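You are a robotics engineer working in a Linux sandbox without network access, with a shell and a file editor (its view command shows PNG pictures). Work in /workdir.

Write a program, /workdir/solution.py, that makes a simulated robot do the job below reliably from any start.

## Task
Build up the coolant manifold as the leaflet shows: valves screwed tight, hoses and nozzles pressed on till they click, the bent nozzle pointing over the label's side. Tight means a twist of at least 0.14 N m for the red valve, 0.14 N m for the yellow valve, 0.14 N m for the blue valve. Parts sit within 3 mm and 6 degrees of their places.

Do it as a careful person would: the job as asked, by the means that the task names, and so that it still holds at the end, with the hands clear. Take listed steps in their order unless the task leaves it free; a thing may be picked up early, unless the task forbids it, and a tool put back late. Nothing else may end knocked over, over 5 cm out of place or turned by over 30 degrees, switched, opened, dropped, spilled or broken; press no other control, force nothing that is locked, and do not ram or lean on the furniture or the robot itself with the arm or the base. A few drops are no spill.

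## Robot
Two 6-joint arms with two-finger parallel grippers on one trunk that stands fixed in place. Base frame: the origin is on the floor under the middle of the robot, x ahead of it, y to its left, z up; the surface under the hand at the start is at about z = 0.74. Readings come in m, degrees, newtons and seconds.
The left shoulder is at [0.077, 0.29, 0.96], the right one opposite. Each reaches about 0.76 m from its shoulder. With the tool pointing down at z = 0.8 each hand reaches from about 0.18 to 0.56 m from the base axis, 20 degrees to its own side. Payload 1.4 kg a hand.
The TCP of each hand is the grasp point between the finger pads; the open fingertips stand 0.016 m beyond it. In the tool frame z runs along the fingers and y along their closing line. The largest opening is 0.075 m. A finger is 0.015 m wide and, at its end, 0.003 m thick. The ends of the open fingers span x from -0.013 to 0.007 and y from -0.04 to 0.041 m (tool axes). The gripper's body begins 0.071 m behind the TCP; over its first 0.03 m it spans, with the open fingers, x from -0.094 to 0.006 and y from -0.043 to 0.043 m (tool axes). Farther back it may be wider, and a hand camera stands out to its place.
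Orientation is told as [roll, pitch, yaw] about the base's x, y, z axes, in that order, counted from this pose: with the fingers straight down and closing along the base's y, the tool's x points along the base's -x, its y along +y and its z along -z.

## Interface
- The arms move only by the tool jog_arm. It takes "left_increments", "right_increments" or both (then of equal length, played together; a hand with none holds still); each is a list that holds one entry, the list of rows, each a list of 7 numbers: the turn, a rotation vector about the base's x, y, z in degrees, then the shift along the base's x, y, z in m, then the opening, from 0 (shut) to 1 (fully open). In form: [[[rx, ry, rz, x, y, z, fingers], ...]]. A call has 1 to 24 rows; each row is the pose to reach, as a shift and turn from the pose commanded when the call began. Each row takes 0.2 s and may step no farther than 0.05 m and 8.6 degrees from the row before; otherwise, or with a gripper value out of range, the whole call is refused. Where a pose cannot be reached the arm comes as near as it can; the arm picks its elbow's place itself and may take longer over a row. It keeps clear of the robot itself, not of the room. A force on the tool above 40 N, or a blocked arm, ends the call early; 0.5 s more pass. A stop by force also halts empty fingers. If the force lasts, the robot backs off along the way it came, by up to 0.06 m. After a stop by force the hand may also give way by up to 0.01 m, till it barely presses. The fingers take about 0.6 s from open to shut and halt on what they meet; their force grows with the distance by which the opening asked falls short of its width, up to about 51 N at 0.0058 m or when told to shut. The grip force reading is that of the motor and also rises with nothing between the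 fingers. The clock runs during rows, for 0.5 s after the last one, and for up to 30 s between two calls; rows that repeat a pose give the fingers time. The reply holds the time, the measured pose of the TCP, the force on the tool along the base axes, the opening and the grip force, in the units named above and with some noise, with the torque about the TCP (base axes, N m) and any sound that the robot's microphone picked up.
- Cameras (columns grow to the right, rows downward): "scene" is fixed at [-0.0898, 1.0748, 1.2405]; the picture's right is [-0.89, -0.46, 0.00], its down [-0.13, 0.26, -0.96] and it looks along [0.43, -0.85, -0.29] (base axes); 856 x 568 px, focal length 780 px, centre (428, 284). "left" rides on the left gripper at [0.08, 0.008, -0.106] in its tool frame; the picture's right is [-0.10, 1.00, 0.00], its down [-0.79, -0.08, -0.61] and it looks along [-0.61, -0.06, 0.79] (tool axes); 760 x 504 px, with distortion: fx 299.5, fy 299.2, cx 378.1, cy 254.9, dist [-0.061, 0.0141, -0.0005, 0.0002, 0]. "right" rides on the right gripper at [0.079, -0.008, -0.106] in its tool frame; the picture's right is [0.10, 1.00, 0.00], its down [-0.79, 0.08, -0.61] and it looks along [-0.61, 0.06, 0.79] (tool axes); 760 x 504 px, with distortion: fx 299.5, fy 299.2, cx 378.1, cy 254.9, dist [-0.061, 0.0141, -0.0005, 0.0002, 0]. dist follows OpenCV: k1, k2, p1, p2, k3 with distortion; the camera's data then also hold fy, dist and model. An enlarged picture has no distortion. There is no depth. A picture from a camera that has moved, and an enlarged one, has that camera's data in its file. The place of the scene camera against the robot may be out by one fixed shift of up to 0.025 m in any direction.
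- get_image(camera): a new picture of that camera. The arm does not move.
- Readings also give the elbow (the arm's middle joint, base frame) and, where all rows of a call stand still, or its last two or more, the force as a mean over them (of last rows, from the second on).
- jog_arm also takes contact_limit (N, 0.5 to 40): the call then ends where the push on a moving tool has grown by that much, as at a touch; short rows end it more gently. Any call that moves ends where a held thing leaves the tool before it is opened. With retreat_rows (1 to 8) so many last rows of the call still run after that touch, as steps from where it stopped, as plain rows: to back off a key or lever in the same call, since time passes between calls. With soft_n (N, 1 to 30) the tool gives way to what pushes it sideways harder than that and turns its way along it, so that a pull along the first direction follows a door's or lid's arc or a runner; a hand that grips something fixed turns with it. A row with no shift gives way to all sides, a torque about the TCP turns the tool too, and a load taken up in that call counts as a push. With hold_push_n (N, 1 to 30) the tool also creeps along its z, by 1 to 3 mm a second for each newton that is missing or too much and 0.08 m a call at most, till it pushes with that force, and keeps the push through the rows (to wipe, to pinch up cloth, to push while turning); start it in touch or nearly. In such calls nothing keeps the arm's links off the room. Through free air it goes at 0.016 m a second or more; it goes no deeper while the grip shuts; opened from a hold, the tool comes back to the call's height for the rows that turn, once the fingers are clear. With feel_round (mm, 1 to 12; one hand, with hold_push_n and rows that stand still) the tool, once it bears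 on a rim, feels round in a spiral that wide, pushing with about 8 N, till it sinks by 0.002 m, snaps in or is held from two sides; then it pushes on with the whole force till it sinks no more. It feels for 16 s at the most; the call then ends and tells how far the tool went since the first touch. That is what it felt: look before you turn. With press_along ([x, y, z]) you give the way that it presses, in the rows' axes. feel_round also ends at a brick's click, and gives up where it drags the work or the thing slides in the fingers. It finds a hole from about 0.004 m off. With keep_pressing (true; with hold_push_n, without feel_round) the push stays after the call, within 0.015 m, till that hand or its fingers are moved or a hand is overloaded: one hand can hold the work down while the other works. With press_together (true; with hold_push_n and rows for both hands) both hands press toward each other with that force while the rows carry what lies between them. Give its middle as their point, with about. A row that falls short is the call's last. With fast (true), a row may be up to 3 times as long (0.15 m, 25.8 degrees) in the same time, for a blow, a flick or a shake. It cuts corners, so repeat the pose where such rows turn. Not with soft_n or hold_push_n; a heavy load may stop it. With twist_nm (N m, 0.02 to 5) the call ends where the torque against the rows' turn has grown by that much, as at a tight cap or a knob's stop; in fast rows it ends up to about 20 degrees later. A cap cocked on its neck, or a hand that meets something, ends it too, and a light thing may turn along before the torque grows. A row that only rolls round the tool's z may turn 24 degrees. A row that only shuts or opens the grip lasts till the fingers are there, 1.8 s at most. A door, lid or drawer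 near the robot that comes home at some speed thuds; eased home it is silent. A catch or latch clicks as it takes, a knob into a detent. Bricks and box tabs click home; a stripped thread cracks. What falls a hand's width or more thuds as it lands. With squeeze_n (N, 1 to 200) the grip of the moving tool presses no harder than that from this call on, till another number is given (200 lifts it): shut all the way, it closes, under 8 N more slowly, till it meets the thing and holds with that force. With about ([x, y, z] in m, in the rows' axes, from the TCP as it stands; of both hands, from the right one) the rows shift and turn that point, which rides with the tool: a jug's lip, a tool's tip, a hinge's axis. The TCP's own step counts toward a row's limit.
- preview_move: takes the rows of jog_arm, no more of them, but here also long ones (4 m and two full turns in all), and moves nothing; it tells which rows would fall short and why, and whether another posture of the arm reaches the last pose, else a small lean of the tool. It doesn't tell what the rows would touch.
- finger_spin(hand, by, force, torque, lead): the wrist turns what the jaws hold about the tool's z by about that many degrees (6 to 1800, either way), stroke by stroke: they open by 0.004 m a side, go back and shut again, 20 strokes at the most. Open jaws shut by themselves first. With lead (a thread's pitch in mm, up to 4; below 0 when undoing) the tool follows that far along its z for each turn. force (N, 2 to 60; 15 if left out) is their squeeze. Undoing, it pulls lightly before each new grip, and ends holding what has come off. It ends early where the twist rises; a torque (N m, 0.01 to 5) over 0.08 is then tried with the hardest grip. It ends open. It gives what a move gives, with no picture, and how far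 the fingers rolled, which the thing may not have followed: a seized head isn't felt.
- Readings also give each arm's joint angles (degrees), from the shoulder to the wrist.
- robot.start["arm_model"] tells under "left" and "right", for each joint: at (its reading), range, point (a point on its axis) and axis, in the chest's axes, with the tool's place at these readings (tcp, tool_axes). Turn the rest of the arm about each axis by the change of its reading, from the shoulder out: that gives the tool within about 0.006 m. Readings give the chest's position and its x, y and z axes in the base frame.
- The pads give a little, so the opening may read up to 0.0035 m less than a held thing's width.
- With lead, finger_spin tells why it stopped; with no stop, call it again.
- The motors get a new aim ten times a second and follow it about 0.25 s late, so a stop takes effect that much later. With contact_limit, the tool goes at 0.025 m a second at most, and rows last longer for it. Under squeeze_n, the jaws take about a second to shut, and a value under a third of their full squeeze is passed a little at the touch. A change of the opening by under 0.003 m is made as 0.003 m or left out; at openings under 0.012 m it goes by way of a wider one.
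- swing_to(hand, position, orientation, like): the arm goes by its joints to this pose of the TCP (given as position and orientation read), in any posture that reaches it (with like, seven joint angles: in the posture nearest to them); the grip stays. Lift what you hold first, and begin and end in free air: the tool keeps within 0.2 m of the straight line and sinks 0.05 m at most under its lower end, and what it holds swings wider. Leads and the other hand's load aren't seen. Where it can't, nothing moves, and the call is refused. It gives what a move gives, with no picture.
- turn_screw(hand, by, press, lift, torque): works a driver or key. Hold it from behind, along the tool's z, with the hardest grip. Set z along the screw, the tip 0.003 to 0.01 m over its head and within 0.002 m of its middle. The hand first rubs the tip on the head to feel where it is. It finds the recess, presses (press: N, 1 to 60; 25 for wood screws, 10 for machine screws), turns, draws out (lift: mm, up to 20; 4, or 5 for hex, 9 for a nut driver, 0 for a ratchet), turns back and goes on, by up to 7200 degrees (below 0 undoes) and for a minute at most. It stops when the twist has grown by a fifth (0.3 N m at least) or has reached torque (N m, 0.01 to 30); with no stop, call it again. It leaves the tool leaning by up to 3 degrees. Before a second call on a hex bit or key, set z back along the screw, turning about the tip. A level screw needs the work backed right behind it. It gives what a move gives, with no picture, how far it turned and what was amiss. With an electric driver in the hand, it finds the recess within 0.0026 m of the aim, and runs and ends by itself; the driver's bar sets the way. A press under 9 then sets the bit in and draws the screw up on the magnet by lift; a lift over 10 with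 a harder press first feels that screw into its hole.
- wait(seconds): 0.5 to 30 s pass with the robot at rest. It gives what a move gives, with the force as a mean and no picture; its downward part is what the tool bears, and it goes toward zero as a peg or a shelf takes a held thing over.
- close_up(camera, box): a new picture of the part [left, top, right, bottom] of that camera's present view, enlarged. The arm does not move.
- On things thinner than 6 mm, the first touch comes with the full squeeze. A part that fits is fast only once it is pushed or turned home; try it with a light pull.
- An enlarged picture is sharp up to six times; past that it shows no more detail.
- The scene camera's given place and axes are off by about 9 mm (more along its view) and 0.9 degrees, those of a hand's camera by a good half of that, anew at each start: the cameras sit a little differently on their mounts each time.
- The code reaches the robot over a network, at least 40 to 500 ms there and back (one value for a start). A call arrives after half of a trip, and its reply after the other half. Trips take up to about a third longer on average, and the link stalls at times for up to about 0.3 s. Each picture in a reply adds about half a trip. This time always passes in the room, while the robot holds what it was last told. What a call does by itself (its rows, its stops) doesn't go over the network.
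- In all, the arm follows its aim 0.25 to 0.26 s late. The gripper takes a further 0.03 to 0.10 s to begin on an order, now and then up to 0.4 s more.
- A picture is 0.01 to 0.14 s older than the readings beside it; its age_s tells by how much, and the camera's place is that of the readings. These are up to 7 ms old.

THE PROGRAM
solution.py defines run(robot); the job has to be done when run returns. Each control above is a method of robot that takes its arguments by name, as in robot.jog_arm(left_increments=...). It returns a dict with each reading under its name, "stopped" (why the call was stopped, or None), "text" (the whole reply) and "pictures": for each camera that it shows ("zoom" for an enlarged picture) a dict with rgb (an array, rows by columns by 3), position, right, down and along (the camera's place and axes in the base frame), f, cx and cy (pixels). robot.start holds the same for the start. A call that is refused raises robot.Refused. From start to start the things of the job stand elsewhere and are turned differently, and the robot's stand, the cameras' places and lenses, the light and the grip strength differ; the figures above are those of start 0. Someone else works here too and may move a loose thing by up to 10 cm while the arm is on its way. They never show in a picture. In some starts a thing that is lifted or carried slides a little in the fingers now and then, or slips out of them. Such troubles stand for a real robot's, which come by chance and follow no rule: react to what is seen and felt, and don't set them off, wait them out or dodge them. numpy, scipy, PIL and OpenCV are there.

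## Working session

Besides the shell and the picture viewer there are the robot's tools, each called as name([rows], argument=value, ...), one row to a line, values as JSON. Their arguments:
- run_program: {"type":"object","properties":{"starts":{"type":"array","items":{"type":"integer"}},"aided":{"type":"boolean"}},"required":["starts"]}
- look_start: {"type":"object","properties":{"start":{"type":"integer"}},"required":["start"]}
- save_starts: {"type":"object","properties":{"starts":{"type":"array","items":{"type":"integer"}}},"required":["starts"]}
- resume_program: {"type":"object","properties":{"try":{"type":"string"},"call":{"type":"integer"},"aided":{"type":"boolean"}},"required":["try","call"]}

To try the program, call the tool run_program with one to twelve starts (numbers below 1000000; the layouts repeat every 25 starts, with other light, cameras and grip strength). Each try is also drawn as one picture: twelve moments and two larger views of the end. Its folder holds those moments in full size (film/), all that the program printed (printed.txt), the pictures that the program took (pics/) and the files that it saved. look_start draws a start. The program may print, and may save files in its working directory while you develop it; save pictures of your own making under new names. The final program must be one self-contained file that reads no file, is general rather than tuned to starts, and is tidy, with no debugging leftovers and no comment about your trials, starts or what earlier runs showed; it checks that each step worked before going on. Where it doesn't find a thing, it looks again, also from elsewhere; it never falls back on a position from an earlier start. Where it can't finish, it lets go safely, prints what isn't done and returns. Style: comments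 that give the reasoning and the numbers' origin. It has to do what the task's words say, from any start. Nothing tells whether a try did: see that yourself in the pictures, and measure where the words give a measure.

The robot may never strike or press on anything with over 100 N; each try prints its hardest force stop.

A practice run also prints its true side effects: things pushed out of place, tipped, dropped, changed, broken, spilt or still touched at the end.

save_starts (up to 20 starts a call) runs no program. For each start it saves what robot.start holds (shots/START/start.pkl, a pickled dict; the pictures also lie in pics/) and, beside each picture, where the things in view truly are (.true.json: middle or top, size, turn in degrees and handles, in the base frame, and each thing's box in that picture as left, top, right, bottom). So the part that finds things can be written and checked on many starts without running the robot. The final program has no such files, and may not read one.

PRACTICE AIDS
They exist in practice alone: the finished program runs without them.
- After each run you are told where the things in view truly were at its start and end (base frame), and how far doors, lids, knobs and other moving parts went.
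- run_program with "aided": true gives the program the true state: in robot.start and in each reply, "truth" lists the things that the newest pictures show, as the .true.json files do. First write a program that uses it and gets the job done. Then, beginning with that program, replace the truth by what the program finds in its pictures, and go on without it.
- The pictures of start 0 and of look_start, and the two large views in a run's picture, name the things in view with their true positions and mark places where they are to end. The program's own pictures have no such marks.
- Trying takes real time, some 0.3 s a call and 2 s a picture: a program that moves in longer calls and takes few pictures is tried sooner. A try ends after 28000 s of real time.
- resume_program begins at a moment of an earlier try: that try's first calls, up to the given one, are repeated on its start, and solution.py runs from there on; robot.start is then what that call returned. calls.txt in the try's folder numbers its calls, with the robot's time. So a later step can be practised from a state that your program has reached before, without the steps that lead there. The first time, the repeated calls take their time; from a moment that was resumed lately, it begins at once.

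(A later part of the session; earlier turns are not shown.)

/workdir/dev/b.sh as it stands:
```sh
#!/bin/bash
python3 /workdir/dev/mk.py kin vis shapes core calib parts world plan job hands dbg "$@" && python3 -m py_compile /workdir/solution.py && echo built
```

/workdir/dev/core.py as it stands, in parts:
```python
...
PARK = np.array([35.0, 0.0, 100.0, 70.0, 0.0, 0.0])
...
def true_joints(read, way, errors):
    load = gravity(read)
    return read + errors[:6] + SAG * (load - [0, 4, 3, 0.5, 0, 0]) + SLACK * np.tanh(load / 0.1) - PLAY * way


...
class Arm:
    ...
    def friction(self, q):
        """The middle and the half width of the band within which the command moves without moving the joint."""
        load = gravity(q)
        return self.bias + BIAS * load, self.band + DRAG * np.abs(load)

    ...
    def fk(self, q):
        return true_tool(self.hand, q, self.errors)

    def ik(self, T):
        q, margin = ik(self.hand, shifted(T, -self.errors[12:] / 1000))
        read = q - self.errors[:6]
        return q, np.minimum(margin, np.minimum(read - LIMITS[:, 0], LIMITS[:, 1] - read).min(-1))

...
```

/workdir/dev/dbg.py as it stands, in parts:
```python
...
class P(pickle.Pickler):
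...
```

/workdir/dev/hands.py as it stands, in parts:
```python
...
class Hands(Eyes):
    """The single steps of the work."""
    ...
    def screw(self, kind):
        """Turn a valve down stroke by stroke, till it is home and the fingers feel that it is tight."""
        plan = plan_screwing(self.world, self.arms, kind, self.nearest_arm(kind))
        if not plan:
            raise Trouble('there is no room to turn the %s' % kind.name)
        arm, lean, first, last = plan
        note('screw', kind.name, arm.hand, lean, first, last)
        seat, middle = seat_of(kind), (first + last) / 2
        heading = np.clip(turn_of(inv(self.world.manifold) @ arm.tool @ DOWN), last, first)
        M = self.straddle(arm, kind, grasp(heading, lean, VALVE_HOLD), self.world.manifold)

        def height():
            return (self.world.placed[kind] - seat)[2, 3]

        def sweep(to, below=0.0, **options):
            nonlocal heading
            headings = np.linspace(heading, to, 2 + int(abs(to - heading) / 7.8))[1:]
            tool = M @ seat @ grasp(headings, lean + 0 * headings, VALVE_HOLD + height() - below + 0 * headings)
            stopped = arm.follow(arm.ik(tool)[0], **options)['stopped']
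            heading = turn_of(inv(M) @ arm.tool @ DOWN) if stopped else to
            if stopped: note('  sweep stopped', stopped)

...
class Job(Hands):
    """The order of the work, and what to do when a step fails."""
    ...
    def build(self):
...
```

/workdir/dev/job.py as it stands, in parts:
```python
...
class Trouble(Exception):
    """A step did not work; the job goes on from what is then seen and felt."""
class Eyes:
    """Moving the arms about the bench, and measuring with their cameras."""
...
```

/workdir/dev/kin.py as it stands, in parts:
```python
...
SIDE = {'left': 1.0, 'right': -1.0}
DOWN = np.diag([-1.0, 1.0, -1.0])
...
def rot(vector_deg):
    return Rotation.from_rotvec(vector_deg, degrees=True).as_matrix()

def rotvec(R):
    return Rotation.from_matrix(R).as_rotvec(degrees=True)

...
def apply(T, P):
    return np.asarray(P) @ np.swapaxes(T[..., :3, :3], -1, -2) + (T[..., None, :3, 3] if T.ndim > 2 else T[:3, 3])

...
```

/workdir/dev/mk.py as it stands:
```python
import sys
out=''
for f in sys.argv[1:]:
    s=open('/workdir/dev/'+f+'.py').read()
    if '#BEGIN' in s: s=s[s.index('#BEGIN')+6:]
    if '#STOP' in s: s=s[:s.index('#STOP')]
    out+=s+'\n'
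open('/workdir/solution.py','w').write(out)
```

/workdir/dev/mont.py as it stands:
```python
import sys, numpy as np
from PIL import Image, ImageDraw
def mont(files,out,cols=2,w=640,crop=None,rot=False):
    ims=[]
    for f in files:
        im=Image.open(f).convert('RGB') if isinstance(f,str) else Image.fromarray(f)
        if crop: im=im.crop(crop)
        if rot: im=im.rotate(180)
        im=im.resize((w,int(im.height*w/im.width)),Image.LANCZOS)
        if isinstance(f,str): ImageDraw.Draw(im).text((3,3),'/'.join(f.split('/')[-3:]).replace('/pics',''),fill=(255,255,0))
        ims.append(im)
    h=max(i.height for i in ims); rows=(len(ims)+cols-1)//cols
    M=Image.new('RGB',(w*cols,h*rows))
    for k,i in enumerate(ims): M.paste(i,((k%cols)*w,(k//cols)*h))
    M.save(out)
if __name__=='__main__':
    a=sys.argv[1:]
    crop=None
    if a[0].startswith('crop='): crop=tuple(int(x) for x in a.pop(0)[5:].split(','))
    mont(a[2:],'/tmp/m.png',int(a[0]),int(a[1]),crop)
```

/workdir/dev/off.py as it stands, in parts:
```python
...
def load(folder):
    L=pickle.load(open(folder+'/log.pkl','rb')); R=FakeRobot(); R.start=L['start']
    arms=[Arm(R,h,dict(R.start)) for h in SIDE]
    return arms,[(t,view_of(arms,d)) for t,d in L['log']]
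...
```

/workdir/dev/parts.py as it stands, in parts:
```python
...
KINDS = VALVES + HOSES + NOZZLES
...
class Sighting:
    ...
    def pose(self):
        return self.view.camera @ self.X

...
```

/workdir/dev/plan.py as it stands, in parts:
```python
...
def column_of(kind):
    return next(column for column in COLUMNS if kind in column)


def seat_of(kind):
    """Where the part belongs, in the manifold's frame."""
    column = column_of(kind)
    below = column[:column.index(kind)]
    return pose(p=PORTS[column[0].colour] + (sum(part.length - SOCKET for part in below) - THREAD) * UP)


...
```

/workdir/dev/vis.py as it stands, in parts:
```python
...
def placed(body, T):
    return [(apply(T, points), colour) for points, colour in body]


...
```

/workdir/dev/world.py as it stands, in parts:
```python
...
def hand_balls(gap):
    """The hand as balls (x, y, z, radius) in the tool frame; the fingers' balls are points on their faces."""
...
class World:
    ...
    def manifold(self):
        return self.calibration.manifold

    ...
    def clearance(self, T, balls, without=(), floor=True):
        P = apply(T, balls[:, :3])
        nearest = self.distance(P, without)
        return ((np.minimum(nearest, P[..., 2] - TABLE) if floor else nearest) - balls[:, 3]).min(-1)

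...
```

```bash
cd /workdir/dev; cat mock.py; cat topmap.py | head -40; cat both.sh; ls /tmp/J*.pkl | wc -l; nproc; cat /workdir/runs/041_start3/out.txt | cut -c1-200 | head -40
```

```text
import sys,pickle,copy,runpy,os,numpy as np
sys.path.insert(0,'/workdir/dev')
from kin import *
class Mock:
    class Refused(Exception): pass
    def __init__(s,n):
        s.start=pickle.load(open(f'/workdir/shots/{n}/start.pkl','rb')); s.r={k:v for k,v in s.start.items() if k!='pictures'}
        s.start['truth']=__import__('lay').truth(n); s.start['truth']=list(s.start['truth'].values())
    def jog_arm(s,**kw):
        r=dict(s.r)
        for h in SIDE:
            if h+'_increments' in kw:
                rows=np.array(kw[h+'_increments'][0]); assert len(rows)<=24
                prev=np.zeros(7)
                for x in rows:
                    assert np.linalg.norm(x[3:6]-prev[3:6])<=0.05 and np.linalg.norm(rotvec(rot(x[:3])@rot(prev[:3]).T))<=8.6; prev=x
                T=read_pose(r,h); R=rot(x[:3])@T[:3,:3]
                r[h+'_position']=list(T[:3,3]+x[3:6]); r[h+'_orientation']=list(Rotation.from_matrix(R@DOWN).as_euler('xyz',degrees=True)); r[h+'_finger_gap']=x[6]*0.075
        s.r=r; return r
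    def wait(s,**kw): return s.r
    def get_image(s,camera): return {'pictures':{camera:dict(s.start['pictures'][camera])}}
    def close_up(s,camera,box): return {'pictures':{'zoom':dict(s.start['pictures'][camera])}}
if __name__=='__main__':
    os.makedirs('/tmp/mock',exist_ok=True); os.chdir('/tmp/mock')
    runpy.run_path('/workdir/solution.py')['run'](Mock(int(sys.argv[1]))); print('mock ok')
import sys,pickle; sys.path.insert(0,'/workdir/dev')
from job import *
from mont import mont
def getJ(s):
    J=pickle.load(open(f'/tmp/J{s}.pkl','rb'))
    J.world.loose={[k for k in KINDS if k.name==kk.name][0]:T for kk,T in J.world.loose.items()}
    return J
S=1000
def px(P): P=np.asarray(P); return np.stack([(0.5-P[...,1])*S,(0.88-P[...,0])*S],-1)
BG={'red':(255,60,60),'yellow':(240,220,0),'blue':(70,110,255),'grey':(40,40,40),'brass':(190,150,60),None:(150,150,150)}
def topmap(J,title='',extra=()):
    img=np.full((700,1050,3),(190,220,190),'u1'); c=J.world.clutter; h=c.heights()
    v,u=np.indices(img.shape[:2]); i=np.clip(np.round((0.88-v/S-c.CORNER[0])/c.CELL),0,319).astype(int); j=np.clip(np.round((0.5-u/S-c.CORNER[1])/c.CELL),0,559).astype(int)
    H=h[i,j]; img[H>0]=(200,170,130); img[H>0.025]=(140,110,140); img[H>0.06]=(250,250,250)
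    for body in [placed(J.world.fixed_body(),J.world.manifold)[::-1]]+[placed(k.body,T) for k,T in J.world.loose.items()]+list(extra):
        for P,col in body: draw(img,px(P),BG[col])
    for a in J.arms:
        o=np.array([0.06,0.3*SIDE[a.hand]])+a.errors[12:14]/1000
        for r in (0.5,0.6,0.7): cv2.circle(img,tuple(px(o).astype(int)),int(r*S),(0,120,0),1)
    cv2.putText(img,title,(10,690),0,1.5,(0,0,0),3)
    return img
if __name__=='__main__':
    mont([topmap(getJ(int(s)),s) for s in sys.argv[1:]],'/tmp/m.png',3,660)
#!/bin/bash
export OMP_NUM_THREADS=1 OPENBLAS_NUM_THREADS=1
(python3 $1 0 1 2 3 4 5 6 7 8 9 10 11 12 > /tmp/a.txt 2>&1 &  python3 $1 13 14 15 16 17 18 19 20 21 22 23 24 > /tmp/b.txt 2>&1; wait); cat /tmp/a.txt /tmp/b.txt | cut -c1-${2:-260}
25
2
[47 69s] early fan nozzle 0.6509999999999999 6.608582986310802
[50 99s] sight fan nozzle True [0.82 0.99 0.52] [-1.3  2.8 -3.8] tilt 104 z 744.1
[50 99s] pick fan nozzle left cost 1.1 gap 0.036 slant 0 lean 65 q [-32.  52.  89.   2. -13. -17.]
[53 104s]   down [ 1.1 -0.8  0.4]  [-1.6  1.8  0.2]
[54 105s]   down [ 2.6 -1.   3.5]  [-2.   0.4  1.1]
[56 108s]   down [ 1.9 -2.4  0.4]  [-2.5  1.5  0.3]
[57 109s]   shut 0.0212 0.022 [ 1.9 -2.7  0.2] [-1.9  0.8  0.7]
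[58 112s] lay fan nozzle [330.  -80.  748.7] heading 45 q [-47.  52.  84.  39.  39.  86.]
[61 120s]   laid [-1.7  0.5  0.2] [-1.2  1.5  2.4]
[63 122s] next red valve None 0.5
[65 128s] sight red valve True [0.79 0.93 1.  ] [ 0.5 -0.4  0. ] tilt 97 z 751.2
[65 128s] pick red valve left cost 0.7 gap 0.036 slant 0 lean 100 q [-24.  41. 103.  38.  -1.  14.]
[66 131s]   down [-1.2  0.7  0.2]  [ 0.7 -0.1  0.2]
[67 132s]   down [-0.5  0.3  0.4]  [ 0.2 -1.1  0.7]
[68 133s]   down [-0.  -0.1 -0.7]  [ 0.4 -0.8  0.4]
[69 135s]   shut 0.0252 0.022 [-0.3 -0.1 -1. ] [-0.2 -0.2  3.3]
[70 137s] lay red valve [300.   200.   753.32] heading -105 q [-13.  21. 140.  19.   4. -88.]
[73 144s]   laid [-1.6  0.9 -0.1] [0.  0.1 3.3]
[75 147s] next red valve 3.6 0.5
[78 155s] sight red valve True [0.82 0.95 1.  ] [-0.8  2.4 -0.5] tilt 96 z 752.7
[78 155s] pick red valve left cost 3.4 gap 0.036 slant 6 lean 60 q [-52.  41. 124.  34. -32.  47.]
[79 157s]   down [0.9 0.4 0.7]  [-0.5  0.2  0.8]
[80 158s]   down [-1.6  0.6  0.5]  [ 0.2 -0.3  1.1]
[82 161s]   down [-0.9  1.  -0.6]  [-0.6  0.2  1.1]
[83 162s]   shut 0.0206 0.022 [ 0.6 -0.4 -1.1] [-0.1 -0.8  0.8]
[85 165s] held red valve 0.7 [ 0.1  8.5 -0.   0.8  0.1 -1. ] gap 0.0206
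[85 165s] put red valve [0.09] [330.]
[88 172s]   at 21 [-0.91  0.72 19.63] [-0.1 -0.8  0.9]  
[89 172s] held red valve 0.76 [ 3.  -6.6  0.   0.1  0.1  0.2] gap 0.0206
[89 172s]   seat 0.92 [-1.1  0.6  4.3  1.7 -0.3 -1.6] [0.6 0.3 0.2]
[92 177s]   at 13 [ 1.11 -0.57 13.67] [1.7 0.8 0.1]  
[93 177s] held red valve 0.76 [ 2.5  8.4 -0.   0.7  0.1 -0.2] gap 0.0206
[93 177s]   seat 0.92 [-0.4 -0.  -0.5 -0.  -0.2 -0.3] [0.6 0.3 0.2]
[95 180s]   at 10 [-1.67  0.58  9.54] [-0.2 -0.6  1.3]  
[97 182s]   at 10 [ 0.02 -0.23 10.77] [ 0.2 -0.1  0. ]  
[98 184s]   at 6 [ 1.   -0.53  7.07] [1.2 0.  0. ]  
[99 185s]   at 3 [ 2.53 -0.73  6.31] [ 0.5 -1.   2.1]  
[100 185s] held red valve 0.57 [-4.4 26.5 -0.  -0.5 -0.1 -0.4] gap 0.0206
[100 185s]   seat 0.89 [ 1.  -0.5 -0.4 -0.2  0.2 -0.1] [0.6 0.3 0.2]
[100 185s]   in? [ 2.23 -0.86  6.07]
```

```bash
cd /workdir/dev; cat parts.py calib.py
```

```text
from calib import *
#BEGIN
class Kind:
    """A part: its shape, and how it lies on a level top (tilt of its axis, turns about it, height of its middle)."""

    def __init__(self, name, body, colour, length, tilt, height, rolls=(0,)):
        self.name, self.body, self.colour, self.length = name, body, colour, length / 1000
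        self.family = name.split()[1]
        self.round = self.family != 'nozzle' or colour == 'red'
        self.points = np.vstack([points for points, _ in body])
        self.middle = np.array([0, 0, self.length / 2])
        self.tilt, self.rolls = tilt, rolls
        self.rests = [pose(rot([0, 0, heading]) @ rot([0, tilt, 0]) @ rot([0, 0, roll]), [0, 0, TABLE + height / 1000])
                      @ pose(p=-self.middle) for heading in range(0, 360, 12) for roll in rolls]
        if self.family != 'valve':
            self.rests += [pose(rot([0, 0, heading]), [0, 0, TABLE + (0.012 if self.family == 'hose' else 0)])
                           for heading in range(0, 1 if self.round else 360, 20)]


VALVES = [Kind(colour + ' valve', valve(colour), colour, 61, 97, 13) for colour in COLOURS]
HOSES = [Kind(name + ' hose', hose(links), 'grey', 27.5 + 16 * links, 90, 11)
         for name, links in (('long', 4), ('short', 2), ('medium', 3))]
NOZZLES = [Kind('jet nozzle', nozzle('red'), 'red', 45, 104, 8), Kind('fan nozzle', nozzle('yellow'), 'yellow', 43, 104, 9),
           Kind('bent nozzle', nozzle('blue'), 'blue', 38, 100, 9.5, (105, -105))]
KINDS = VALVES + HOSES + NOZZLES
MANIFOLD = RINGS + [(block([-19.5, 19.5], [-105, 105], [0, BLOCK_TOP]), None), (block([-23.5, 23.5], [-129, 129], [0, 3]), None),
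                    (block([-8, 8], [-113, -105], [6, 22]), None)]


def evidence(view, colour):
    """How much each pixel looks like this colour of part; hoses are told from paper and steel by being dark."""
    if colour != 'grey':
        return view.map(colour)
    if 'hose' not in view.maps:
        bench = np.median(view.smooth[::4, ::4, 1][view.map('bench')[::4, ::4] > 0.5].tolist() or [120])
        view.maps['hose'] = view.map('grey') * ramp(view.smooth[..., 1] / bench, 1.3, 1.05).astype(np.float32)
    return view.maps['hose']


class Patch:
    """The surroundings of one spot, as a camera aimed straight at it would show them, at 1.25 mm a pixel."""

    def __init__(self, view, spot, hidden, half=64):
        self.view, self.spot = view, spot
        self.axes = Rotation.align_vectors([unit(spot)], [UP])[0].as_matrix()
        self.f, self.half = np.linalg.norm(spot) / 0.00125, half
        grid = np.stack(np.meshgrid(*[np.arange(-half, half + 1)] * 2), -1)
        self.uv = view.project(self.ray(grid + half))
        self.seen = (view.inside(self.uv) & (sample(hidden, self.uv) == 0)).astype(np.float32)
        self.maps = {}

    def ray(self, uv):
        return np.concatenate([(uv - self.half) / self.f, np.ones_like(uv[..., :1])], -1) @ self.axes.T

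    def project(self, P):
        P = P @ self.axes
        return P[..., :2] / P[..., 2:] * self.f + self.half

    def gain(self, colour):
        """+1 where a pixel has the colour, -1 where it has not, 0 where it is hidden."""
        if colour not in self.maps:
            self.maps[colour] = (2 * sample(evidence(self.view, colour), self.uv) - 1) * self.seen
        return self.maps[colour]

    def stencils(self, body, X):
        masks = {}
        for points, colour in sorted(body, key=lambda piece: -apply(X, piece[0].mean(0))[2]):
            uv = self.project(apply(X, points))
            for other in masks.values():
                draw(other, uv, 0)
            draw(masks.setdefault(colour or 'brass', np.zeros(self.seen.shape, np.uint8)), uv)
        return masks

    def match(self, body, X, reach):
        """Slide the body's silhouette across the line of sight to where it covers most of its colours."""
        masks = self.stencils(body, X)
        x, y, w, h = cv2.boundingRect(sum(masks.values()))
        if not w:
            return -np.inf, X
        score = sum(cv2.matchTemplate(np.pad(self.gain(colour), reach)[y:y + h + 2 * reach, x:x + w + 2 * reach],
                                      mask[y:y + h, x:x + w].astype(np.float32), cv2.TM_CCORR) for colour, mask in masks.items())
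        _, best, _, at = cv2.minMaxLoc(score)
        return best, shifted(X, self.axes[:, :2] @ (np.array(at) - reach) * 0.00125)

    def slide(self, kind, T, reach):
        """The same for a part at T in the base frame, which stays at its height."""
        C = self.view.camera
        score, X = self.match(kind.body, inv(C) @ T, reach)
        middle = apply(X, kind.middle)
        scale = (apply(T, kind.middle)[2] - C[2, 3]) / min(C[2, :3] @ middle, -0.001)
        return score, shifted(X, middle * (np.clip(scale, 0.8, 1.25) - 1))

    def spill(self, kind, X):
        """Pixels of the part's colour from 2 to 6 mm outside its silhouette: many where it is a piece of something larger."""
        whole = sum(self.stencils(kind.body, X).values())
        return (self.gain(kind.colour)[grown(whole, 5) > grown(whole, 2)] > 0).sum()

    def judge(self, body, X):
        """Pixels explained, their share of the visible silhouette, and the share of the silhouette that is visible."""
        masks = self.stencils(body, X)
        score = sum((self.gain(colour) * mask).sum() for colour, mask in masks.items())
        whole = sum(masks.values())
        seen = (whole * self.seen).sum()
        return score, score / max(seen, 1), seen / max(whole.sum(), 1)


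class Sighting:
    def __init__(self, kind, view, X, covariance, edges, score, cover, visible):
        self.kind, self.view, self.X, self.covariance = kind, view, X, covariance
        self.edges, self.score, self.cover, self.visible = edges, score, cover, visible
        self.merit = score * (0.25 + edges)
        self.good = cover > 0.55 and edges > 0.55 and visible > 0.5

    @property
    def pose(self):
        return self.view.camera @ self.X

    @property
    def middle(self):
        return apply(self.pose, self.kind.middle)

    def compare(self, views):
        """Add up what this reading explains in all these pictures, near ones counting most; it may be 4 mm off in each."""
        pose_, total, weights = self.pose, 0.0, 1.0
        for view, hidden in views:
            X = inv(view.camera) @ pose_
            middle = apply(X, self.kind.middle)
            if middle[2] > 0.1 and view.inside(view.project(middle), 5):
                patch = Patch(view, middle, hidden, 48)
                score, X = patch.match(self.kind.body, X, 4)
                weight = min(1, 0.35 / middle[2]) ** 2
                total += weight * max(0, score - 1.5 * patch.spill(self.kind, X))
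                weights += weight * patch.judge(self.kind.body, X)[2]
        self.support = total / weights * ramp(self.edges, 0.4, 1.0) * (1 + 0.3 * self.visible)

    def covered_by(self, other):
        """Whether the other part, if it is there, accounts for the pixels that this reading comes from."""
        X = inv(self.view.camera) @ other.pose
        if np.linalg.norm(np.cross(apply(X, other.kind.middle), unit(apply(self.X, self.kind.middle)))) > 0.07:
            return False
        own = silhouette(self.view, self.kind.body, self.X)
        return (own & grown(silhouette(self.view, other.kind.body, X), 4)).sum() > 0.45 * own.sum()


def refine(kind, view, X, hidden, degrees=8, metres=0.005, first=4.0):
    """Fit the part's outline, starting from X, which is known to these degrees and metres in the base's axes."""
    middle = apply(X, kind.middle)
    axes = np.kron(np.eye(2), (view.camera @ X)[:3, :3])
    prior = axes.T @ spread(degrees, metres) @ axes
    if kind.round:
        prior[2], prior[:, 2], prior[2, 2] = 0, 0, 1e-8
    per_mm = view.f[0] / middle[2] / 1000
    reaches = [max(3, round(mm * per_mm)) for mm in first * np.array([1, 1, 0.6, 0.4, 0.25, 0.1, 0])]
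    centred = pose(p=kind.middle)
    X, covariance, edges = fit([(view, hidden)], placed(kind.body, inv(centred)), X @ centred, prior, reaches)
    X = X @ inv(centred)
    return Sighting(kind, view, X, covariance, edges, *Patch(view, middle, hidden).judge(kind.body, X))


def identify(view, uv, kinds, hidden):
    """Those of these kinds of part, lying or standing, that best explain what the picture shows round this pixel."""
    C = view.camera
    patch = Patch(view, apply(inv(C), view.onto(uv, TABLE + 0.011)), hidden)
    sightings = []
    for kind in kinds:
        tries = []
        for rest in kind.rests:
            middle = apply(rest, kind.middle)
            tries.append(patch.slide(kind, shifted(rest, view.onto(uv, middle[2]) - middle), 20))
        tries.sort(key=lambda entry: -entry[0])
        taken = []
        for score, X in tries:
            same = [X[:3, 2] @ Y[:3, 2] > 0.85 and (kind.round or X[:3, 0] @ Y[:3, 0] > 0.7) for Y in taken]
            if score > max(80, 0.7 * tries[0][0]) and len(taken) < 3 and not any(same):
                taken.append(X)
        sightings += [refine(kind, view, X, hidden) for X in taken]
    best = max([seen.merit for seen in sightings], default=0)
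    return [seen for seen in sightings if seen.merit > 0.55 * best and seen.cover > 0.4 and seen.edges > 0.45]


def grown(mask, pixels):
    return cv2.dilate(mask, cv2.getStructuringElement(cv2.MORPH_ELLIPSE, (2 * round(pixels) + 1,) * 2))


def spots(view, colour, hidden):
    """Pixels in the middle of part-sized patches of this colour that border on the bench."""
    C = view.camera
    per_mm = view.f[0] / np.linalg.norm(view.onto(view.size / 2, TABLE) - C[:3, 3]) / 1000
    mask = ((evidence(view, colour) > 0.5) & (hidden == 0)).astype(np.uint8)
    mask = cv2.morphologyEx(mask, cv2.MORPH_OPEN, np.ones((max(3, round(3 * per_mm)),) * 2, np.uint8))
    count, labels, stats, centres = cv2.connectedComponentsWithStats(mask)
    found = []
    for k in np.nonzero(stats[1:, 4] > 40)[0] + 1:
        P = view.onto(centres[k], TABLE + 0.011)
        scale = view.f[0] / apply(inv(C), P)[2] / 1000
        if 150 < stats[k, 4] / scale ** 2 < 6000 and np.linalg.norm(P - C[:3, 3]) < 0.6:
            own = (labels == k).astype(np.uint8)
            rim = (grown(own, 5 * scale) > grown(own, 2 * scale)) & (hidden == 0)
            if rim.any() and view.map('bench')[rim].mean() > 0.3:
                found.append(centres[k])
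    return found


def find_parts(views, kinds):
    """The poses of these kinds of part in (view, hidden pixels) pairs. One picture can't tell a standing hose from
    one that lies pointing away, so every reading of every picture is held against all the other pictures."""
    found = {}
    for colour in sorted({kind.colour for kind in kinds}):
        alike = [kind for kind in kinds if kind.colour == colour]
        sightings = [seen for view, hidden in views for uv in spots(view, colour, hidden) for seen in identify(view, uv, alike, hidden)]
        for seen in sightings:
            seen.compare(views)
        sightings.sort(key=lambda seen: -seen.support)
        best = 0, {}
        for order in itertools.permutations(alike):
            chosen = {}
            for kind in order:
                for seen in sightings:
                    if seen.kind is kind and seen.support > 0 and not any(
                            seen.covered_by(other) or other.covered_by(seen) for other in chosen.values()):
                        chosen[kind] = seen
                        break
            best = max(best, (sum(seen.support for seen in chosen.values()), chosen), key=lambda entry: entry[0])
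        found.update(best[1])
    return found
from core import *
#BEGIN
def blobs(view, colour, least):
    count, _, stats, centres = cv2.connectedComponentsWithStats((view.map(colour) > 0.5).astype(np.uint8))
    return [(centres[k], stats[k, 4]) for k in range(1, count) if stats[k, 4] >= least]


def ring_guesses(view):
    """Poses of the manifold in the camera's frame, from pairs of spots that may be two of its rings."""
    C = view.camera
    spots = {colour: [(C[:3, :3] @ view.ray(uv), area) for uv, area in blobs(view, colour, 60)] for colour in COLOURS}
    found = []
    for one, other in itertools.combinations(COLOURS, 2):
        for (a, area_a), (b, area_b), slope in itertools.product(spots[one], spots[other], (-0.15, -0.07, 0, 0.07, 0.15)):
            normal = np.array([0, slope, 1])
            if max(a @ normal, b @ normal) > -0.1:
                continue
            A, B = -a / (a @ normal), -b / (b @ normal)
            scale = (PORTS[one] - PORTS[other])[1] / np.linalg.norm(A - B)
            areas = np.array([area_a / (a @ normal) ** 2, area_b / (b @ normal) ** 2]) * (scale / view.f[0]) ** 2
            along = unit(A - B)
            up = unit(UP - along * along[2])
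            M = pose(np.stack([np.cross(along, up), along, up], 1), C[:3, 3] + scale * A - along * PORTS[one][1] - 0.036 * up)
            if 3e-4 < areas.min() and areas.max() < 2.5e-3 and abs(M[2, 3] - TABLE) < 0.06:
                X = inv(C) @ M
                match = [sample(view.map(colour), view.project(apply(X, 0.85 * points[32:64] + 0.15 * PORTS[colour]))[None]).mean()
                         for points, colour in RINGS]
                found.append((min(match) + sum(match), X))
    return [X for match, X in sorted(found, key=lambda entry: -entry[0])[:3] if match > 2.2]


def spread(degrees, metres):
    return np.diag(np.r_[np.radians(np.broadcast_to(degrees, 3)), np.broadcast_to(metres, 3)] ** 2)


def find_rings(view):
    for X in ring_guesses(view):
        X, covariance, share = fit([(view, view.hidden)], RINGS, X, spread(8, 0.02), (12, 8, 6, 4, 3, 3, 3))
        if share > 0.75:
            return X, covariance
    return None


def find_tips(views):
    view = views[0]
    X = inv(view.arm.read_mount)
    green = np.sort([v.rgb.sum(2) for v in views], 0)[-2]
    green = cv2.resize(green, None, fx=4, fy=4, interpolation=cv2.INTER_CUBIC)
    tips = []
    for side in (-1, 1):
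        u, v = np.round(4 * view.project(apply(X, [-0.01, side * (view.gap / 2 + 0.004), -0.025]))).astype(int)
        tip = np.round(4 * view.project(apply(X, APEX * [1, side, 1] + [0, side * view.gap / 2, 0]))).astype(int)
        dark, light = np.median(green[v - 8:v + 8, u - 8:u + 8]), np.median(green[tip[1] - 160:tip[1], tip[0] - 120:tip[0] + 120])
        labels = cv2.connectedComponents((green < (dark + light) / 2).astype(np.uint8))[1]
        rows, columns = np.nonzero(labels[:, tip[0] - 120:tip[0] + 120] == labels[v, u])
        if not len(rows) or abs(rows.min() - tip[1]) > 120:
            return None
        tips.append([columns[rows < rows.min() + 6].mean() + tip[0] - 120 + 0.5, rows.min()])
    return np.array(tips) / 4 - 0.5


def departures(X0, X):
    D = inv(X0) @ X
    return np.concatenate([Rotation.from_matrix(D[:, :3, :3]).as_rotvec(), D[:, :3, 3]], 1)


class Calibration:
    def __init__(self, arms):
        self.arms, self.place = arms, None
        self.sightings = {arm: [] for arm in arms}

    @staticmethod
    def pose_of(place):
        return pose(rot([0, 0, place[2]]), [place[0] / 1000, place[1] / 1000, TABLE])

    @property
    def manifold(self):
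        return self.pose_of(self.place)

    def add(self, view, X, covariance):
        weight = np.linalg.cholesky(inv(covariance + spread([0.2, 1.0, 0.2], 0.0007)))
        self.sightings[view.arm].append((view.read, view.way, X, weight))
        if self.place is None:
            M = view.camera @ X
            self.place = np.r_[M[:2, 3] * 1000, np.degrees(np.arctan2(M[1, 0], M[0, 0]))]
        self.solve()

    def misfit(self, arm, place, errors, robust=None):
        parts = [errors / ERROR_SPREAD]
        mount = true_mount(arm.read_mount, errors)
        if arm.tips is not None:
            tips = [APEX * [1, side, 1] + [0, side * 0.0375, 0] for side in (-1, 1)]
            parts.append((arm.lens.project(apply(inv(mount), tips)) - arm.tips).ravel() / 0.7)
        if self.sightings[arm]:
            read, way, X, weight = (np.array(column) for column in zip(*self.sightings[arm]))
            expected = inv(true_tool(arm.hand, true_joints(read, way, errors), errors) @ mount) @ self.pose_of(place)
            parts.append(np.einsum('nij,ni->nj', weight, departures(X, expected)).ravel())
        return np.concatenate(parts)

    def solve(self):
        for scale in (30, 8, 3, 3):
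            H, g = 1e-6 * np.eye(33), np.zeros(33)
            for n, arm in enumerate(self.arms):
                x = np.r_[self.place, arm.errors]
                r = self.misfit(arm, x[:3], x[3:])
                J = np.stack([(self.misfit(arm, y[:3], y[3:]) - r) / 0.01 for y in x + 0.01 * np.eye(18)], 1)
                w = 1 / (1 + (r / scale) ** 2)
                count = 6 * len(self.sightings[arm])
                if count:
                    w[-count:] /= np.repeat(1 + ((r[-count:].reshape(-1, 6) ** 2).sum(1) / (3 * scale) ** 2) ** 2, 6)
                index = np.r_[0:3, 3 + 15 * n:18 + 15 * n]
                H[np.ix_(index, index)] += (J.T * w) @ J
                g[index] += (J.T * w) @ r
            step = np.linalg.solve(H, g)
            self.place = self.place - step[:3]
            for n, arm in enumerate(self.arms):
                arm.errors = arm.errors - step[3 + 15 * n:18 + 15 * n]


SURVEY = [((0.25, 0.40, 0.97), 10, 0), ((0.44, 0.38, 1.00), 5, 16), ((0.54, 0.30, 1.02), 0, 30),
          ((0.50, 0.07, 1.01), -15, 31), ((0.40, 0.06, 0.97), -10, 14), ((0.28, 0.08, 0.96), -25, 0)]
```

```bash
cd /workdir/dev; sed -i 's/turn_of(inv(self.world.manifold) @ arm.tool @ DOWN)/turn_of(inv(self.world.manifold) @ arm.tool @ pose(DOWN))/; s/turn_of(inv(M) @ arm.tool @ DOWN)/turn_of(inv(M) @ arm.tool @ pose(DOWN))/' hands.py; cat stock.py; python3 - <<'E'
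import sys; sys.path.insert(0,'/workdir/dev')
import pickle, job
job.Job=job.Eyes
J=pickle.load(open('/tmp/J0.pkl','rb'))
print(type(J), J.__dict__.keys(), J.arms[0].__dict__.keys(), J.world.__dict__.keys())
E
```

```text
exec(open('/workdir/dev/off.py').read())
from job import *
import job
job.note=print
NAMES={k:(k.name.replace(' hose',' jointed hose')) for k in KINDS}
def make(s):
    f=f'/tmp/cal{s}.pkl'
    if not os.path.exists(f):
        arms,cal,V,bad=calibrated(s); pickle.dump((cal.place,[(a.errors,a.tips) for a in arms]),open(f,'wb'))
    arms,V=load(survey_dir(s)); cal=Calibration(arms); cal.place,e=pickle.load(open(f,'rb'))
    for a,x in zip(arms,e): a.errors,a.tips=x
    J=Job.__new__(Job); J.arms=arms; J.calibration=cal; J.world=World(cal); J.held={}
    J.take_stock([v for t,v in V if t=='wide']); return J
if __name__=='__main__':
  for s in map(int,sys.argv[1:]):
    t0=time.time(); J=make(s); tr=truth(s); E={}
    for k in KINDS:
        if k in J.world.loose and NAMES[k] in tr: E[k]=(apply(J.world.loose[k],k.middle)-tr[NAMES[k]]['centre'])*1000
    med=np.median(list(E.values()),0)
    print('layout',s,'%.0fs'%(time.time()-t0),'missing',[k.name for k in KINDS if k not in J.world.loose],
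      [(k.name,(e-med).round().tolist(),round(np.degrees(np.arccos(J.world.loose[k][2,2]))),tr[NAMES[k]]['tilt']) for k,e in E.items() if np.linalg.norm(e-med)>9 or abs(np.degrees(np.arccos(J.world.loose[k][2,2]))-tr[NAMES[k]]['tilt'])>7],flush=True)
    del J.found
    for a in J.arms: a.lens.rgb=a.lens.smooth=None
    pickle.dump(J,open(f'/tmp/J{s}.pkl','wb'))
<class 'job.Eyes'> dict_keys(['arms', 'calibration', 'world', 'held']) dict_keys(['robot', 'hand', 'latest', 'read_mount', 'cast', 'lens', 'errors', 'tips', 'opening', 'command', 'band', 'bias']) dict_keys(['calibration', 'clutter', 'loose', 'built'])
```

```bash
cd /workdir/dev; cat > dry.py <<'E'
"""Kinematic dry run of the whole job from the saved surveys: vision is replaced by the believed poses."""
import sys,pickle,time,traceback; sys.path.insert(0,'/workdir/dev')
import job,hands,core,plan
from hands import *
job.Job=job.Eyes
VERB='-v' in sys.argv
LOG=[]
class Dry:
    class Refused(Exception): pass
    def __init__(s,J): s.J=J; s.t=0; s.calls=0; s.worst=(1,''); s.cmd={}; s.events=[]
    def reply(s,**k):
        s.calls+=1; return dict(stopped=None,heard='',time=s.t,**k)
    def jog_arm(s,**kw):
        hand=[h for h in SIDE if h+'_increments' in kw][0]; arm=[a for a in s.J.arms if a.hand==hand][0]
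        rows=np.array(kw[hand+'_increments'][0]); assert 1<=len(rows)<=24, len(rows)
        prev=np.zeros(7)
        for x in rows:
            assert np.linalg.norm(x[3:6]-prev[3:6])<=0.05 and np.linalg.norm(rotvec(rot(x[:3])@rot(prev[:3]).T))<=8.6; assert 0<=x[6]<=1; prev=x
        s.t+=0.2*len(rows)+1.0
        T0=s.cmd[hand]; P=pose(rot(rows[:,:3])@T0[:3,:3],T0[:3,3]+rows[:,3:6]); s.cmd[hand]=P[-1]
        fn=[f.name for f in traceback.extract_stack() if f.filename.endswith(('hands.py','job.py'))]
        r={}; heard=''
        read=arm.read; reads=[]
        if 'press' in fn: heard='snap'; reads=[read]
        else:
            for q in ik(hand,P)[0]:
                middle,band=arm.friction(read); read=np.clip(read,q-middle-band,q-middle+band); reads.append(read)
        T=fk(hand,reads[-1])[0]
        r[hand+'_position']=list(T[:3,3]); r[hand+'_orientation']=list(Rotation.from_matrix(T[:3,:3]@DOWN).as_euler('xyz',degrees=True))
        gap=r[hand+'_finger_gap']=max(x[6]*0.075,0.021)
        r[hand+'_force']=[0,0,0]; w=s.J.world
        tight=any((T_-seat_of(k))[2,3]<0.0005 for k,T_ in w.placed.items())
        r[hand+'_torque']=[0,0,0.4 if tight else 0.05]
        tools=arm.fk(true_joints(np.array(reads),arm.way,arm.errors))
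        near=[k for k,T_ in list(w.loose.items())+[(k,w.manifold@T_) for k,T_ in {**w.placed,**w.built}.items()] if fn[-1] not in('travel','park') and np.linalg.norm(apply(T_,k.middle)-tools[:,:3,3],axis=1).min()<0.035 and (k is s.kind or k in column_of(s.kind))]
        room=w.clearance(tools,hand_balls(gap),near,floor=False).min()
        if room<0.002: s.events.append('%s/%s %.0f'%(s.kind.name,'.'.join(fn[-2:]),1000*room))
        out=s.reply(**r); out['heard']=heard; return out
def getJ(s):
    J=pickle.load(open(f'/tmp/J{s}.pkl','rb'))
    J.world.loose={[k for k in KINDS if k.name==kk.name][0]:T for kk,T in J.world.loose.items()}
    J.__class__=hands.Job; J.world.placed={}; J.last_seen={k:apply(T,k.middle) for k,T in J.world.loose.items()}
    D=Dry(J); J.latest={}; D.kind=KINDS[0]
    for a in J.arms:
        a.robot,a.latest,a.load,a.hold,a.heard=D,J.latest,None,None,''
        q=PARK*[SIDE[a.hand],1,1,1,1,1]; T=fk(a.hand,q)[0]; a.command=q; D.cmd[a.hand]=T; a.opening=1.0
        J.latest.update({a.hand+'_position':list(T[:3,3]),a.hand+'_orientation':list(Rotation.from_matrix(T[:3,:3]@DOWN).as_euler('xyz',degrees=True)),a.hand+'_finger_gap':0.075,a.hand+'_force':[0,0,0],'stopped':None})
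    return J,D
def note(*a):
    LOG.append(a)
    if VERB and not str(a[0]).startswith('  '): print('[%d %.0f]'%(D.calls,D.t),*a)
for m in (job,hands): m.note=note; m.show=lambda *a:None; m.checkpoint=lambda *a,**k:None; m.STATE=dict(n=0); m.print=lambda *a:None
def look(s,*a,**k): s.robot.t+=0.4; s.robot.calls+=1
Arm.look=look
def sight(s,arm,kind): arm.look()
Eyes.sight=sight
Eyes.feel=lambda s,*a,**k:None
def aim(s,arm,M): arm.look(); return M
Eyes.aim=aim
def gauge(s,arm,kind,M): arm.look(); return M
Eyes.gauge=gauge
def search(s,kind): raise Trouble('search '+kind.name)
Eyes.search=search
_pick=Hands.pick
def pick(s,kind,*a): D.kind=kind; return _pick(s,kind,*a)
Hands.pick=pick
_adv=hands.Job.advance
def adv(s,kind,*a): D.kind=kind; return _adv(s,kind,*a)
hands.Job.advance=adv
if __name__=='__main__':
  np.set_printoptions(precision=2,suppress=True,linewidth=200)
  for s in [int(a) for a in sys.argv[1:] if a[0]!='-']:
    J,D=getJ(s); LOG.clear(); t0=time.time(); res='ok'
    try: J.build()
    except Trouble as e: res=str(e)
    except Exception: res=traceback.format_exc()
    c=lambda w:sum(a[0]==w for a in LOG)
    print('L%d'%s,res,'cpu %.0f sim %.0f calls %d'%(time.time()-t0,D.t,D.calls),'lays',c('lay'),'above',c('above'),'early',[a[1] for a in LOG if a[0]=='early'],'risky',[(a[1],a[4]) for a in LOG if a[0]=='pick' and a[4]>12],
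          'trouble',sorted({str(a[1]) for a in LOG if a[0]=='TROUBLE'}),'touch',sorted(set(D.events))[:8],flush=True)
E
OMP_NUM_THREADS=1 python3 dry.py -v 0 2>&1 | cut -c1-220 | tail -60
```

```text
[0 0] next red valve None 0.5
[2 5] pick red valve left cost 0.5 gap 0.036 slant 0 lean 55 q [ 7. 58. 75. 51. 44. 96.]
[7 15] lay red valve [330.   320.   753.32] heading 120 q [ 23.  25. 140.  11.  42.  81.]
[12 24] next red valve 2.4 0.5
[15 34] pick red valve left cost 2.4 gap 0.036 slant 0 lean 60 q [ 34.  36. 139.   9.  37. -85.]
[21 44] put red valve [0.02] [340.]
[31 60] screw red valve left 5.0 90.0 -130.0
[73 197] next yellow valve 4.0 0.5
[75 201] pick yellow valve left cost 4.0 gap 0.036 slant -6 lean 55 q [ -9.  65.  70.  40. -36. 109.]
[81 211] put yellow valve [0.23] [340.]
[91 227] screw yellow valve left 5.0 80.0 -140.0
[133 364] next blue valve None 0.5
[135 369] pick blue valve left cost 0.5 gap 0.036 slant 0 lean 85 q [-15.  63.  60.  46.   4.  21.]
[140 378] lay blue valve [330.   320.   753.32] heading 120 q [  3.  24. 132.  19.  10.  63.]
[145 388] next blue valve 2.8 0.5
[148 396] pick blue valve left cost 2.8 gap 0.036 slant 0 lean 60 q [ 34.  36. 139.   9.  37. -85.]
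[154 406] put blue valve [0.42] [330.]
[165 425] screw blue valve left 10.0 65.0 -140.0
[207 559] next long hose 2.4 0.3
[210 569] pick long hose right cost 2.4 gap 0.036 slant 1 lean 45 q [11. 47. 81. 42. 44. 78.]
[216 580] put long hose [0.03] [120.]
[231 606] next short hose 3.1 0.4
[233 612] pick short hose right cost 3.1 gap 0.036 slant 0 lean 60 q [  15.   25.  142.    5.   30. -107.]
[239 622] put short hose [0.32] [40.]
[254 649] next medium hose 11.7 0.4
[257 658] pick medium hose right cost 11.7 gap 0.036 slant 18 lean 70 q [ 32.  38. 111.  12. -20.  91.]
[263 668] put medium hose [0.03] [20.]
[278 695] next jet nozzle None 1.0
[280 701] pick jet nozzle right cost 1.0 gap 0.036 slant 6 lean 135 q [32. 58. 66. 25. -5.  4.]
[285 710] lay jet nozzle [ 420.   -200.    748.67] heading -75 q [ 26.  41.  96.  55.  28. 100.]
[290 721] next jet nozzle 3.0 0.7
[292 725] pick jet nozzle right cost 3.0 gap 0.036 slant 0 lean 65 q [ -3.  49. 100.  46. -37.  67.]
[298 735] put jet nozzle [0.34] [40.]
[313 762] next fan nozzle None 0.7
[315 768] pick fan nozzle right cost 0.7 gap 0.036 slant 0 lean 115 q [ 11.  24. 129.  37.  -2.  12.]
[320 777] lay fan nozzle [ 270.  -280.   748.7] heading -90 q [ 29.  15. 144.  27.  10. -61.]
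[325 787] next fan nozzle 8.8 0.7
[328 797] pick fan nozzle right cost 8.8 gap 0.036 slant 0 lean 85 q [-17.  14. 149.  23. -18.  72.]
[334 806] put fan nozzle [2.81] [10.]
[345 824] above fan nozzle right 25.0 80.0 70.51454460467357
[354 842] above fan nozzle right 25.0 70.0 69.99909813597986
[362 856] next bent nozzle None 1.1
[366 869] pick bent nozzle left cost 1.2 gap 0.036 slant 0 lean 55 q [-29.  69.  57.  14.  27.  28.]
[371 879] lay bent nozzle [ 390.   -160.    750.58] heading 120 q [-53.  56.  85.  -6.   4.   6.]
[376 890] next bent nozzle 7.6 0.5
[380 903] pick bent nozzle right cost 7.6 gap 0.036 slant 12 lean 75 q [ 40.  46.  97.  54.  22. -78.]
[386 913] put bent nozzle [1.64] [280.]
[398 933] above bent nozzle left 20.0 -90.0 -10.011450947598078
[408 956] above bent nozzle left 15.0 -15.0 -15.000411590636844
L0 ok cpu 20 sim 969 calls 416 lays 5 above 4 early [] risky [] trouble [] touch ['bent nozzle/advance.press_from_above 2', 'jet nozzle/advance.press -0', 'jet nozzle/advance.press -1', 'jet nozzle/advance.press 1', 'jet
```

```bash
cd /workdir/dev; ./b.sh y1; nohup ./both.sh dry.py 600 > /tmp/dry.txt 2>&1 &
sleep 1
```

```text
built
```

run_program(starts=[0,3,5,11])

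```text
start 0: the program ran to its end; ended at 777 s after 321 calls; force stops 2, the hardest at 50 N; side effects: none; picture: runs/042_start0/film.png
truly, at the start (base frame, m): red valve middle [0.535, 0.257, 0.753], turned -179.0 degrees; long jointed hose middle [0.586, -0.301, 0.798], turned -105.0 degrees; jet nozzle middle [0.587, 0.022, 0.748], turned -7.0 degrees; yellow valve middle [0.597, 0.369, 0.753], turned -52.0 degrees; short jointed hose middle [0.407, -0.34, 0.751], turned -60.0 degrees; fan nozzle middle [0.288, -0.251, 0.749], turned -90.0 degrees; blue valve middle [0.565, 0.169, 0.753], turned 63.0 degrees; medium jointed hose middle [0.43, -0.017, 0.751], turned -55.0 degrees; bent nozzle middle [0.586, -0.052, 0.749], turned 165.0 degrees; valve block middle [0.47, 0.33, 0.748], turned -90.0 degrees; hose board middle [0.602, -0.243, 0.751], turned -105.0 degrees
truly, at the end (base frame, m): red valve middle [0.48, 0.145, 0.804], turned 105.0 degrees; long jointed hose middle [0.586, -0.301, 0.798], turned -105.0 degrees; jet nozzle middle [0.589, 0.045, 0.749], turned 85.0 degrees; yellow valve middle [0.48, 0.07, 0.808], turned 78.0 degrees; short jointed hose middle [0.407, -0.34, 0.751], turned -60.0 degrees; fan nozzle middle [0.288, -0.251, 0.749], turned -90.0 degrees; blue valve middle [0.565, 0.169, 0.753], turned 63.0 degrees; medium jointed hose middle [0.334, -0.129, 0.751], turned 15.0 degrees; bent nozzle middle [0.498, -0.2, 0.749], turned -94.0 degrees; scrap tray middle [0.46, 0.56, 0.754], turned -90.0 degrees; valve block middle [0.47, 0.33, 0.748], turned -90.0 degrees; cone head middle [0.44, 0.72, 0.784], turned -90.0 degrees; hose board middle [0.602, -0.243, 0.751], turned -105.0 degrees; rusty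 bearing middle [0.54, 0.73, 0.746], turned -90.0 degrees
yellow valve: the yellow valve no longer stands on its seat
yellow valve: the yellow valve is nowhere to be seen
yellow valve: the yellow valve is nowhere to be seen
yellow valve: the yellow valve is nowhere to be seen
yellow valve: the fingers missed the jet nozzle
yellow valve: the jet nozzle is not where it was
yellow valve: the fingers missed the bent nozzle
yellow valve: the fingers missed the bent nozzle
yellow valve: no hand can get at the yellow valve
yellow valve: no hand can get at the yellow valve
yellow valve: no hand can get at the yellow valve
yellow valve: no hand can get at the yellow valve
yellow valve: no hand can get at the yellow valve
yellow valve: no hand can get at the yellow valve
yellow valve: no hand can get at the yellow valve
yellow valve: no hand can get at the yellow valve

start 3: the program ran to its end; ended at 430 s after 200 calls; force stops 0; side effects: none; picture: runs/042_start3/film.png
truly, at the start (base frame, m): red valve middle [0.386, 0.175, 0.753], turned 60.0 degrees; long jointed hose middle [0.593, -0.269, 0.798], turned -65.0 degrees; jet nozzle middle [0.573, -0.077, 0.748], turned 151.0 degrees; yellow valve middle [0.329, 0.341, 0.753], turned -129.0 degrees; short jointed hose middle [0.426, -0.325, 0.751], turned 59.0 degrees; fan nozzle middle [0.545, 0.035, 0.749], turned -101.0 degrees; blue valve middle [0.541, 0.398, 0.753], turned -77.0 degrees; medium jointed hose middle [0.413, -0.005, 0.751], turned -130.0 degrees; bent nozzle middle [0.34, 0.089, 0.749], turned 79.0 degrees; valve block middle [0.47, 0.33, 0.748], turned -90.0 degrees; hose board middle [0.567, -0.215, 0.751], turned -65.0 degrees; leaflet middle [0.734, 0.146, 0.873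], turned -85.0 degrees; scrap tray middle [0.46, 0.56, 0.754], turned -90.0 degrees
truly, at the end (base frame, m): red valve middle [0.48, 0.145, 0.804], turned -79.0 degrees; long jointed hose middle [0.593, -0.269, 0.798], turned -65.0 degrees; jet nozzle middle [0.423, -0.2, 0.748], turned -53.0 degrees; yellow valve middle [0.48, 0.07, 0.809], turned 163.0 degrees; short jointed hose middle [0.426, -0.325, 0.751], turned 59.0 degrees; fan nozzle middle [0.545, 0.035, 0.749], turned -101.0 degrees; blue valve middle [0.541, 0.398, 0.753], turned -77.0 degrees; medium jointed hose middle [0.308, -0.045, 0.751], turned 135.0 degrees; bent nozzle middle [0.34, 0.089, 0.749], turned 79.0 degrees; scrap tray middle [0.46, 0.56, 0.754], turned -90.0 degrees; valve block middle [0.47, 0.33, 0.748], turned -90.0 degrees; cone head middle [0.44, 0.72, 0.784], turned -90.0 degrees
red valve: the fan nozzle is not where it was
yellow valve: the yellow valve no longer stands on its seat
yellow valve: no hand can get at the yellow valve
yellow valve: no hand can get at the yellow valve
yellow valve: no hand can get at the yellow valve
yellow valve: no hand can get at the yellow valve
yellow valve: no hand can get at the yellow valve
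yellow valve: no hand can get at the yellow valve
yellow valve: no hand can get at the yellow valve
yellow valve: no hand can get at the yellow valve
yellow valve: no hand can get at the yellow valve
yellow valve: no hand can get at the yellow valve
yellow valve: no hand can get at the yellow valve
yellow valve: no hand can get at the yellow valve
yellow valve: no hand can get at the yellow valve
yellow valve: no hand can get at the yellow valve
yellow valve: no hand can get at the yellow valve

start 5: the program ran to its end; ended at 632 s after 293 calls; force stops 1, the hardest at 40 N; side effects: none; picture: runs/042_start5/film.png
truly, at the start (base frame, m): red valve middle [0.386, 0.048, 0.753], turned 46.0 degrees; long jointed hose middle [0.6, -0.399, 0.798], turned -86.0 degrees; jet nozzle middle [0.555, -0.189, 0.748], turned -36.0 degrees; yellow valve middle [0.381, 0.184, 0.753], turned 40.0 degrees; short jointed hose middle [0.493, -0.278, 0.751], turned 45.0 degrees; fan nozzle middle [0.7, -0.328, 0.749], turned 162.0 degrees; blue valve middle [0.384, -0.068, 0.753], turned 169.0 degrees; medium jointed hose middle [0.558, -0.461, 0.751], turned 9.0 degrees; bent nozzle middle [0.595, -0.103, 0.749], turned 169.0 degrees; valve block middle [0.47, 0.18, 0.748], turned -90.0 degrees
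truly, at the end (base frame, m): red valve middle [0.48, -0.005, 0.804], turned 36.0 degrees; long jointed hose middle [0.6, -0.399, 0.798], turned -86.0 degrees; jet nozzle middle [0.354, -0.273, 0.749], turned 45.0 degrees; yellow valve middle [0.48, -0.08, 0.809], turned 129.0 degrees; short jointed hose middle [0.493, -0.278, 0.751], turned 45.0 degrees; fan nozzle middle [0.7, -0.328, 0.749], turned 162.0 degrees; blue valve middle [0.363, -0.162, 0.753], turned 169.0 degrees; medium jointed hose middle [0.558, -0.461, 0.751], turned 9.0 degrees; bent nozzle middle [0.3, -0.154, 0.749], turned -27.0 degrees; cone head middle [0.44, 0.57, 0.784], turned -90.0 degrees; scrap tray middle [0.46, 0.41, 0.754], turned -90.0 degrees; valve block middle [0.472, 0.182, 0.748], turned -89.0 degrees; hose board middle [0.596, -0.339, 0.751], turned -86.0 degrees
red valve: the red valve is not in the fingers
yellow valve: the yellow valve no longer stands on its seat
yellow valve: the yellow valve is not where it was
yellow valve: the yellow valve is not where it was
yellow valve: the yellow valve is not where it was
yellow valve: the yellow valve is not where it was
yellow valve: the yellow valve is not where it was
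yellow valve: the blue valve is not where it was
yellow valve: no hand can get at the yellow valve
yellow valve: no hand can get at the yellow valve
yellow valve: no hand can get at the yellow valve
yellow valve: no hand can get at the yellow valve

start 11: the program ran to its end; ended at 443 s after 224 calls; force stops 0; side effects: none; picture: runs/042_start11/film.png
truly, at the start (base frame, m): red valve middle [0.402, 0.259, 0.753], turned 76.0 degrees; long jointed hose middle [0.56, -0.505, 0.798], turned -58.0 degrees; jet nozzle middle [0.42, -0.053, 0.748], turned 58.0 degrees; yellow valve middle [0.559, 0.09, 0.753], turned -78.0 degrees; short jointed hose middle [0.364, -0.287, 0.751], turned 119.0 degrees; fan nozzle middle [0.276, -0.499, 0.749], turned 144.0 degrees; blue valve middle [0.62, 0.157, 0.753], turned 64.0 degrees; medium jointed hose middle [0.557, -0.264, 0.751], turned 159.0 degrees; bent nozzle middle [0.363, -0.192, 0.749], turned 76.0 degrees; valve block middle [0.47, 0.13, 0.748], turned -90.0 degrees; hose board middle [0.528, -0.454, 0.751], turned -58.0 degrees; scrap tray middle [0.46, 0.36, 0.754], turned -90.0 degrees
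truly, at the end (base frame, m): red valve middle [0.48, -0.055, 0.804], turned 105.0 degrees; long jointed hose middle [0.56, -0.505, 0.798], turned -58.0 degrees; jet nozzle middle [0.42, -0.053, 0.748], turned 58.0 degrees; yellow valve middle [0.48, -0.13, 0.809], turned 170.0 degrees; short jointed hose middle [0.364, -0.287, 0.751], turned 119.0 degrees; fan nozzle middle [0.276, -0.499, 0.749], turned 144.0 degrees; blue valve middle [0.62, 0.157, 0.753], turned 64.0 degrees; medium jointed hose middle [0.557, -0.264, 0.751], turned 159.0 degrees; bent nozzle middle [0.363, -0.192, 0.749], turned 76.0 degrees; scrap tray middle [0.46, 0.36, 0.754], turned -90.0 degrees; hose board middle [0.528, -0.454, 0.751], turned -58.0 degrees
yellow valve: the yellow valve no longer stands on its seat
yellow valve: the yellow valve is not where it was
yellow valve: the yellow valve is not where it was
yellow valve: the yellow valve is not where it was
yellow valve: the yellow valve is not where it was
yellow valve: the yellow valve is not where it was
yellow valve: the yellow valve is not where it was
yellow valve: the yellow valve is not where it was
yellow valve: the yellow valve is not where it was
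```

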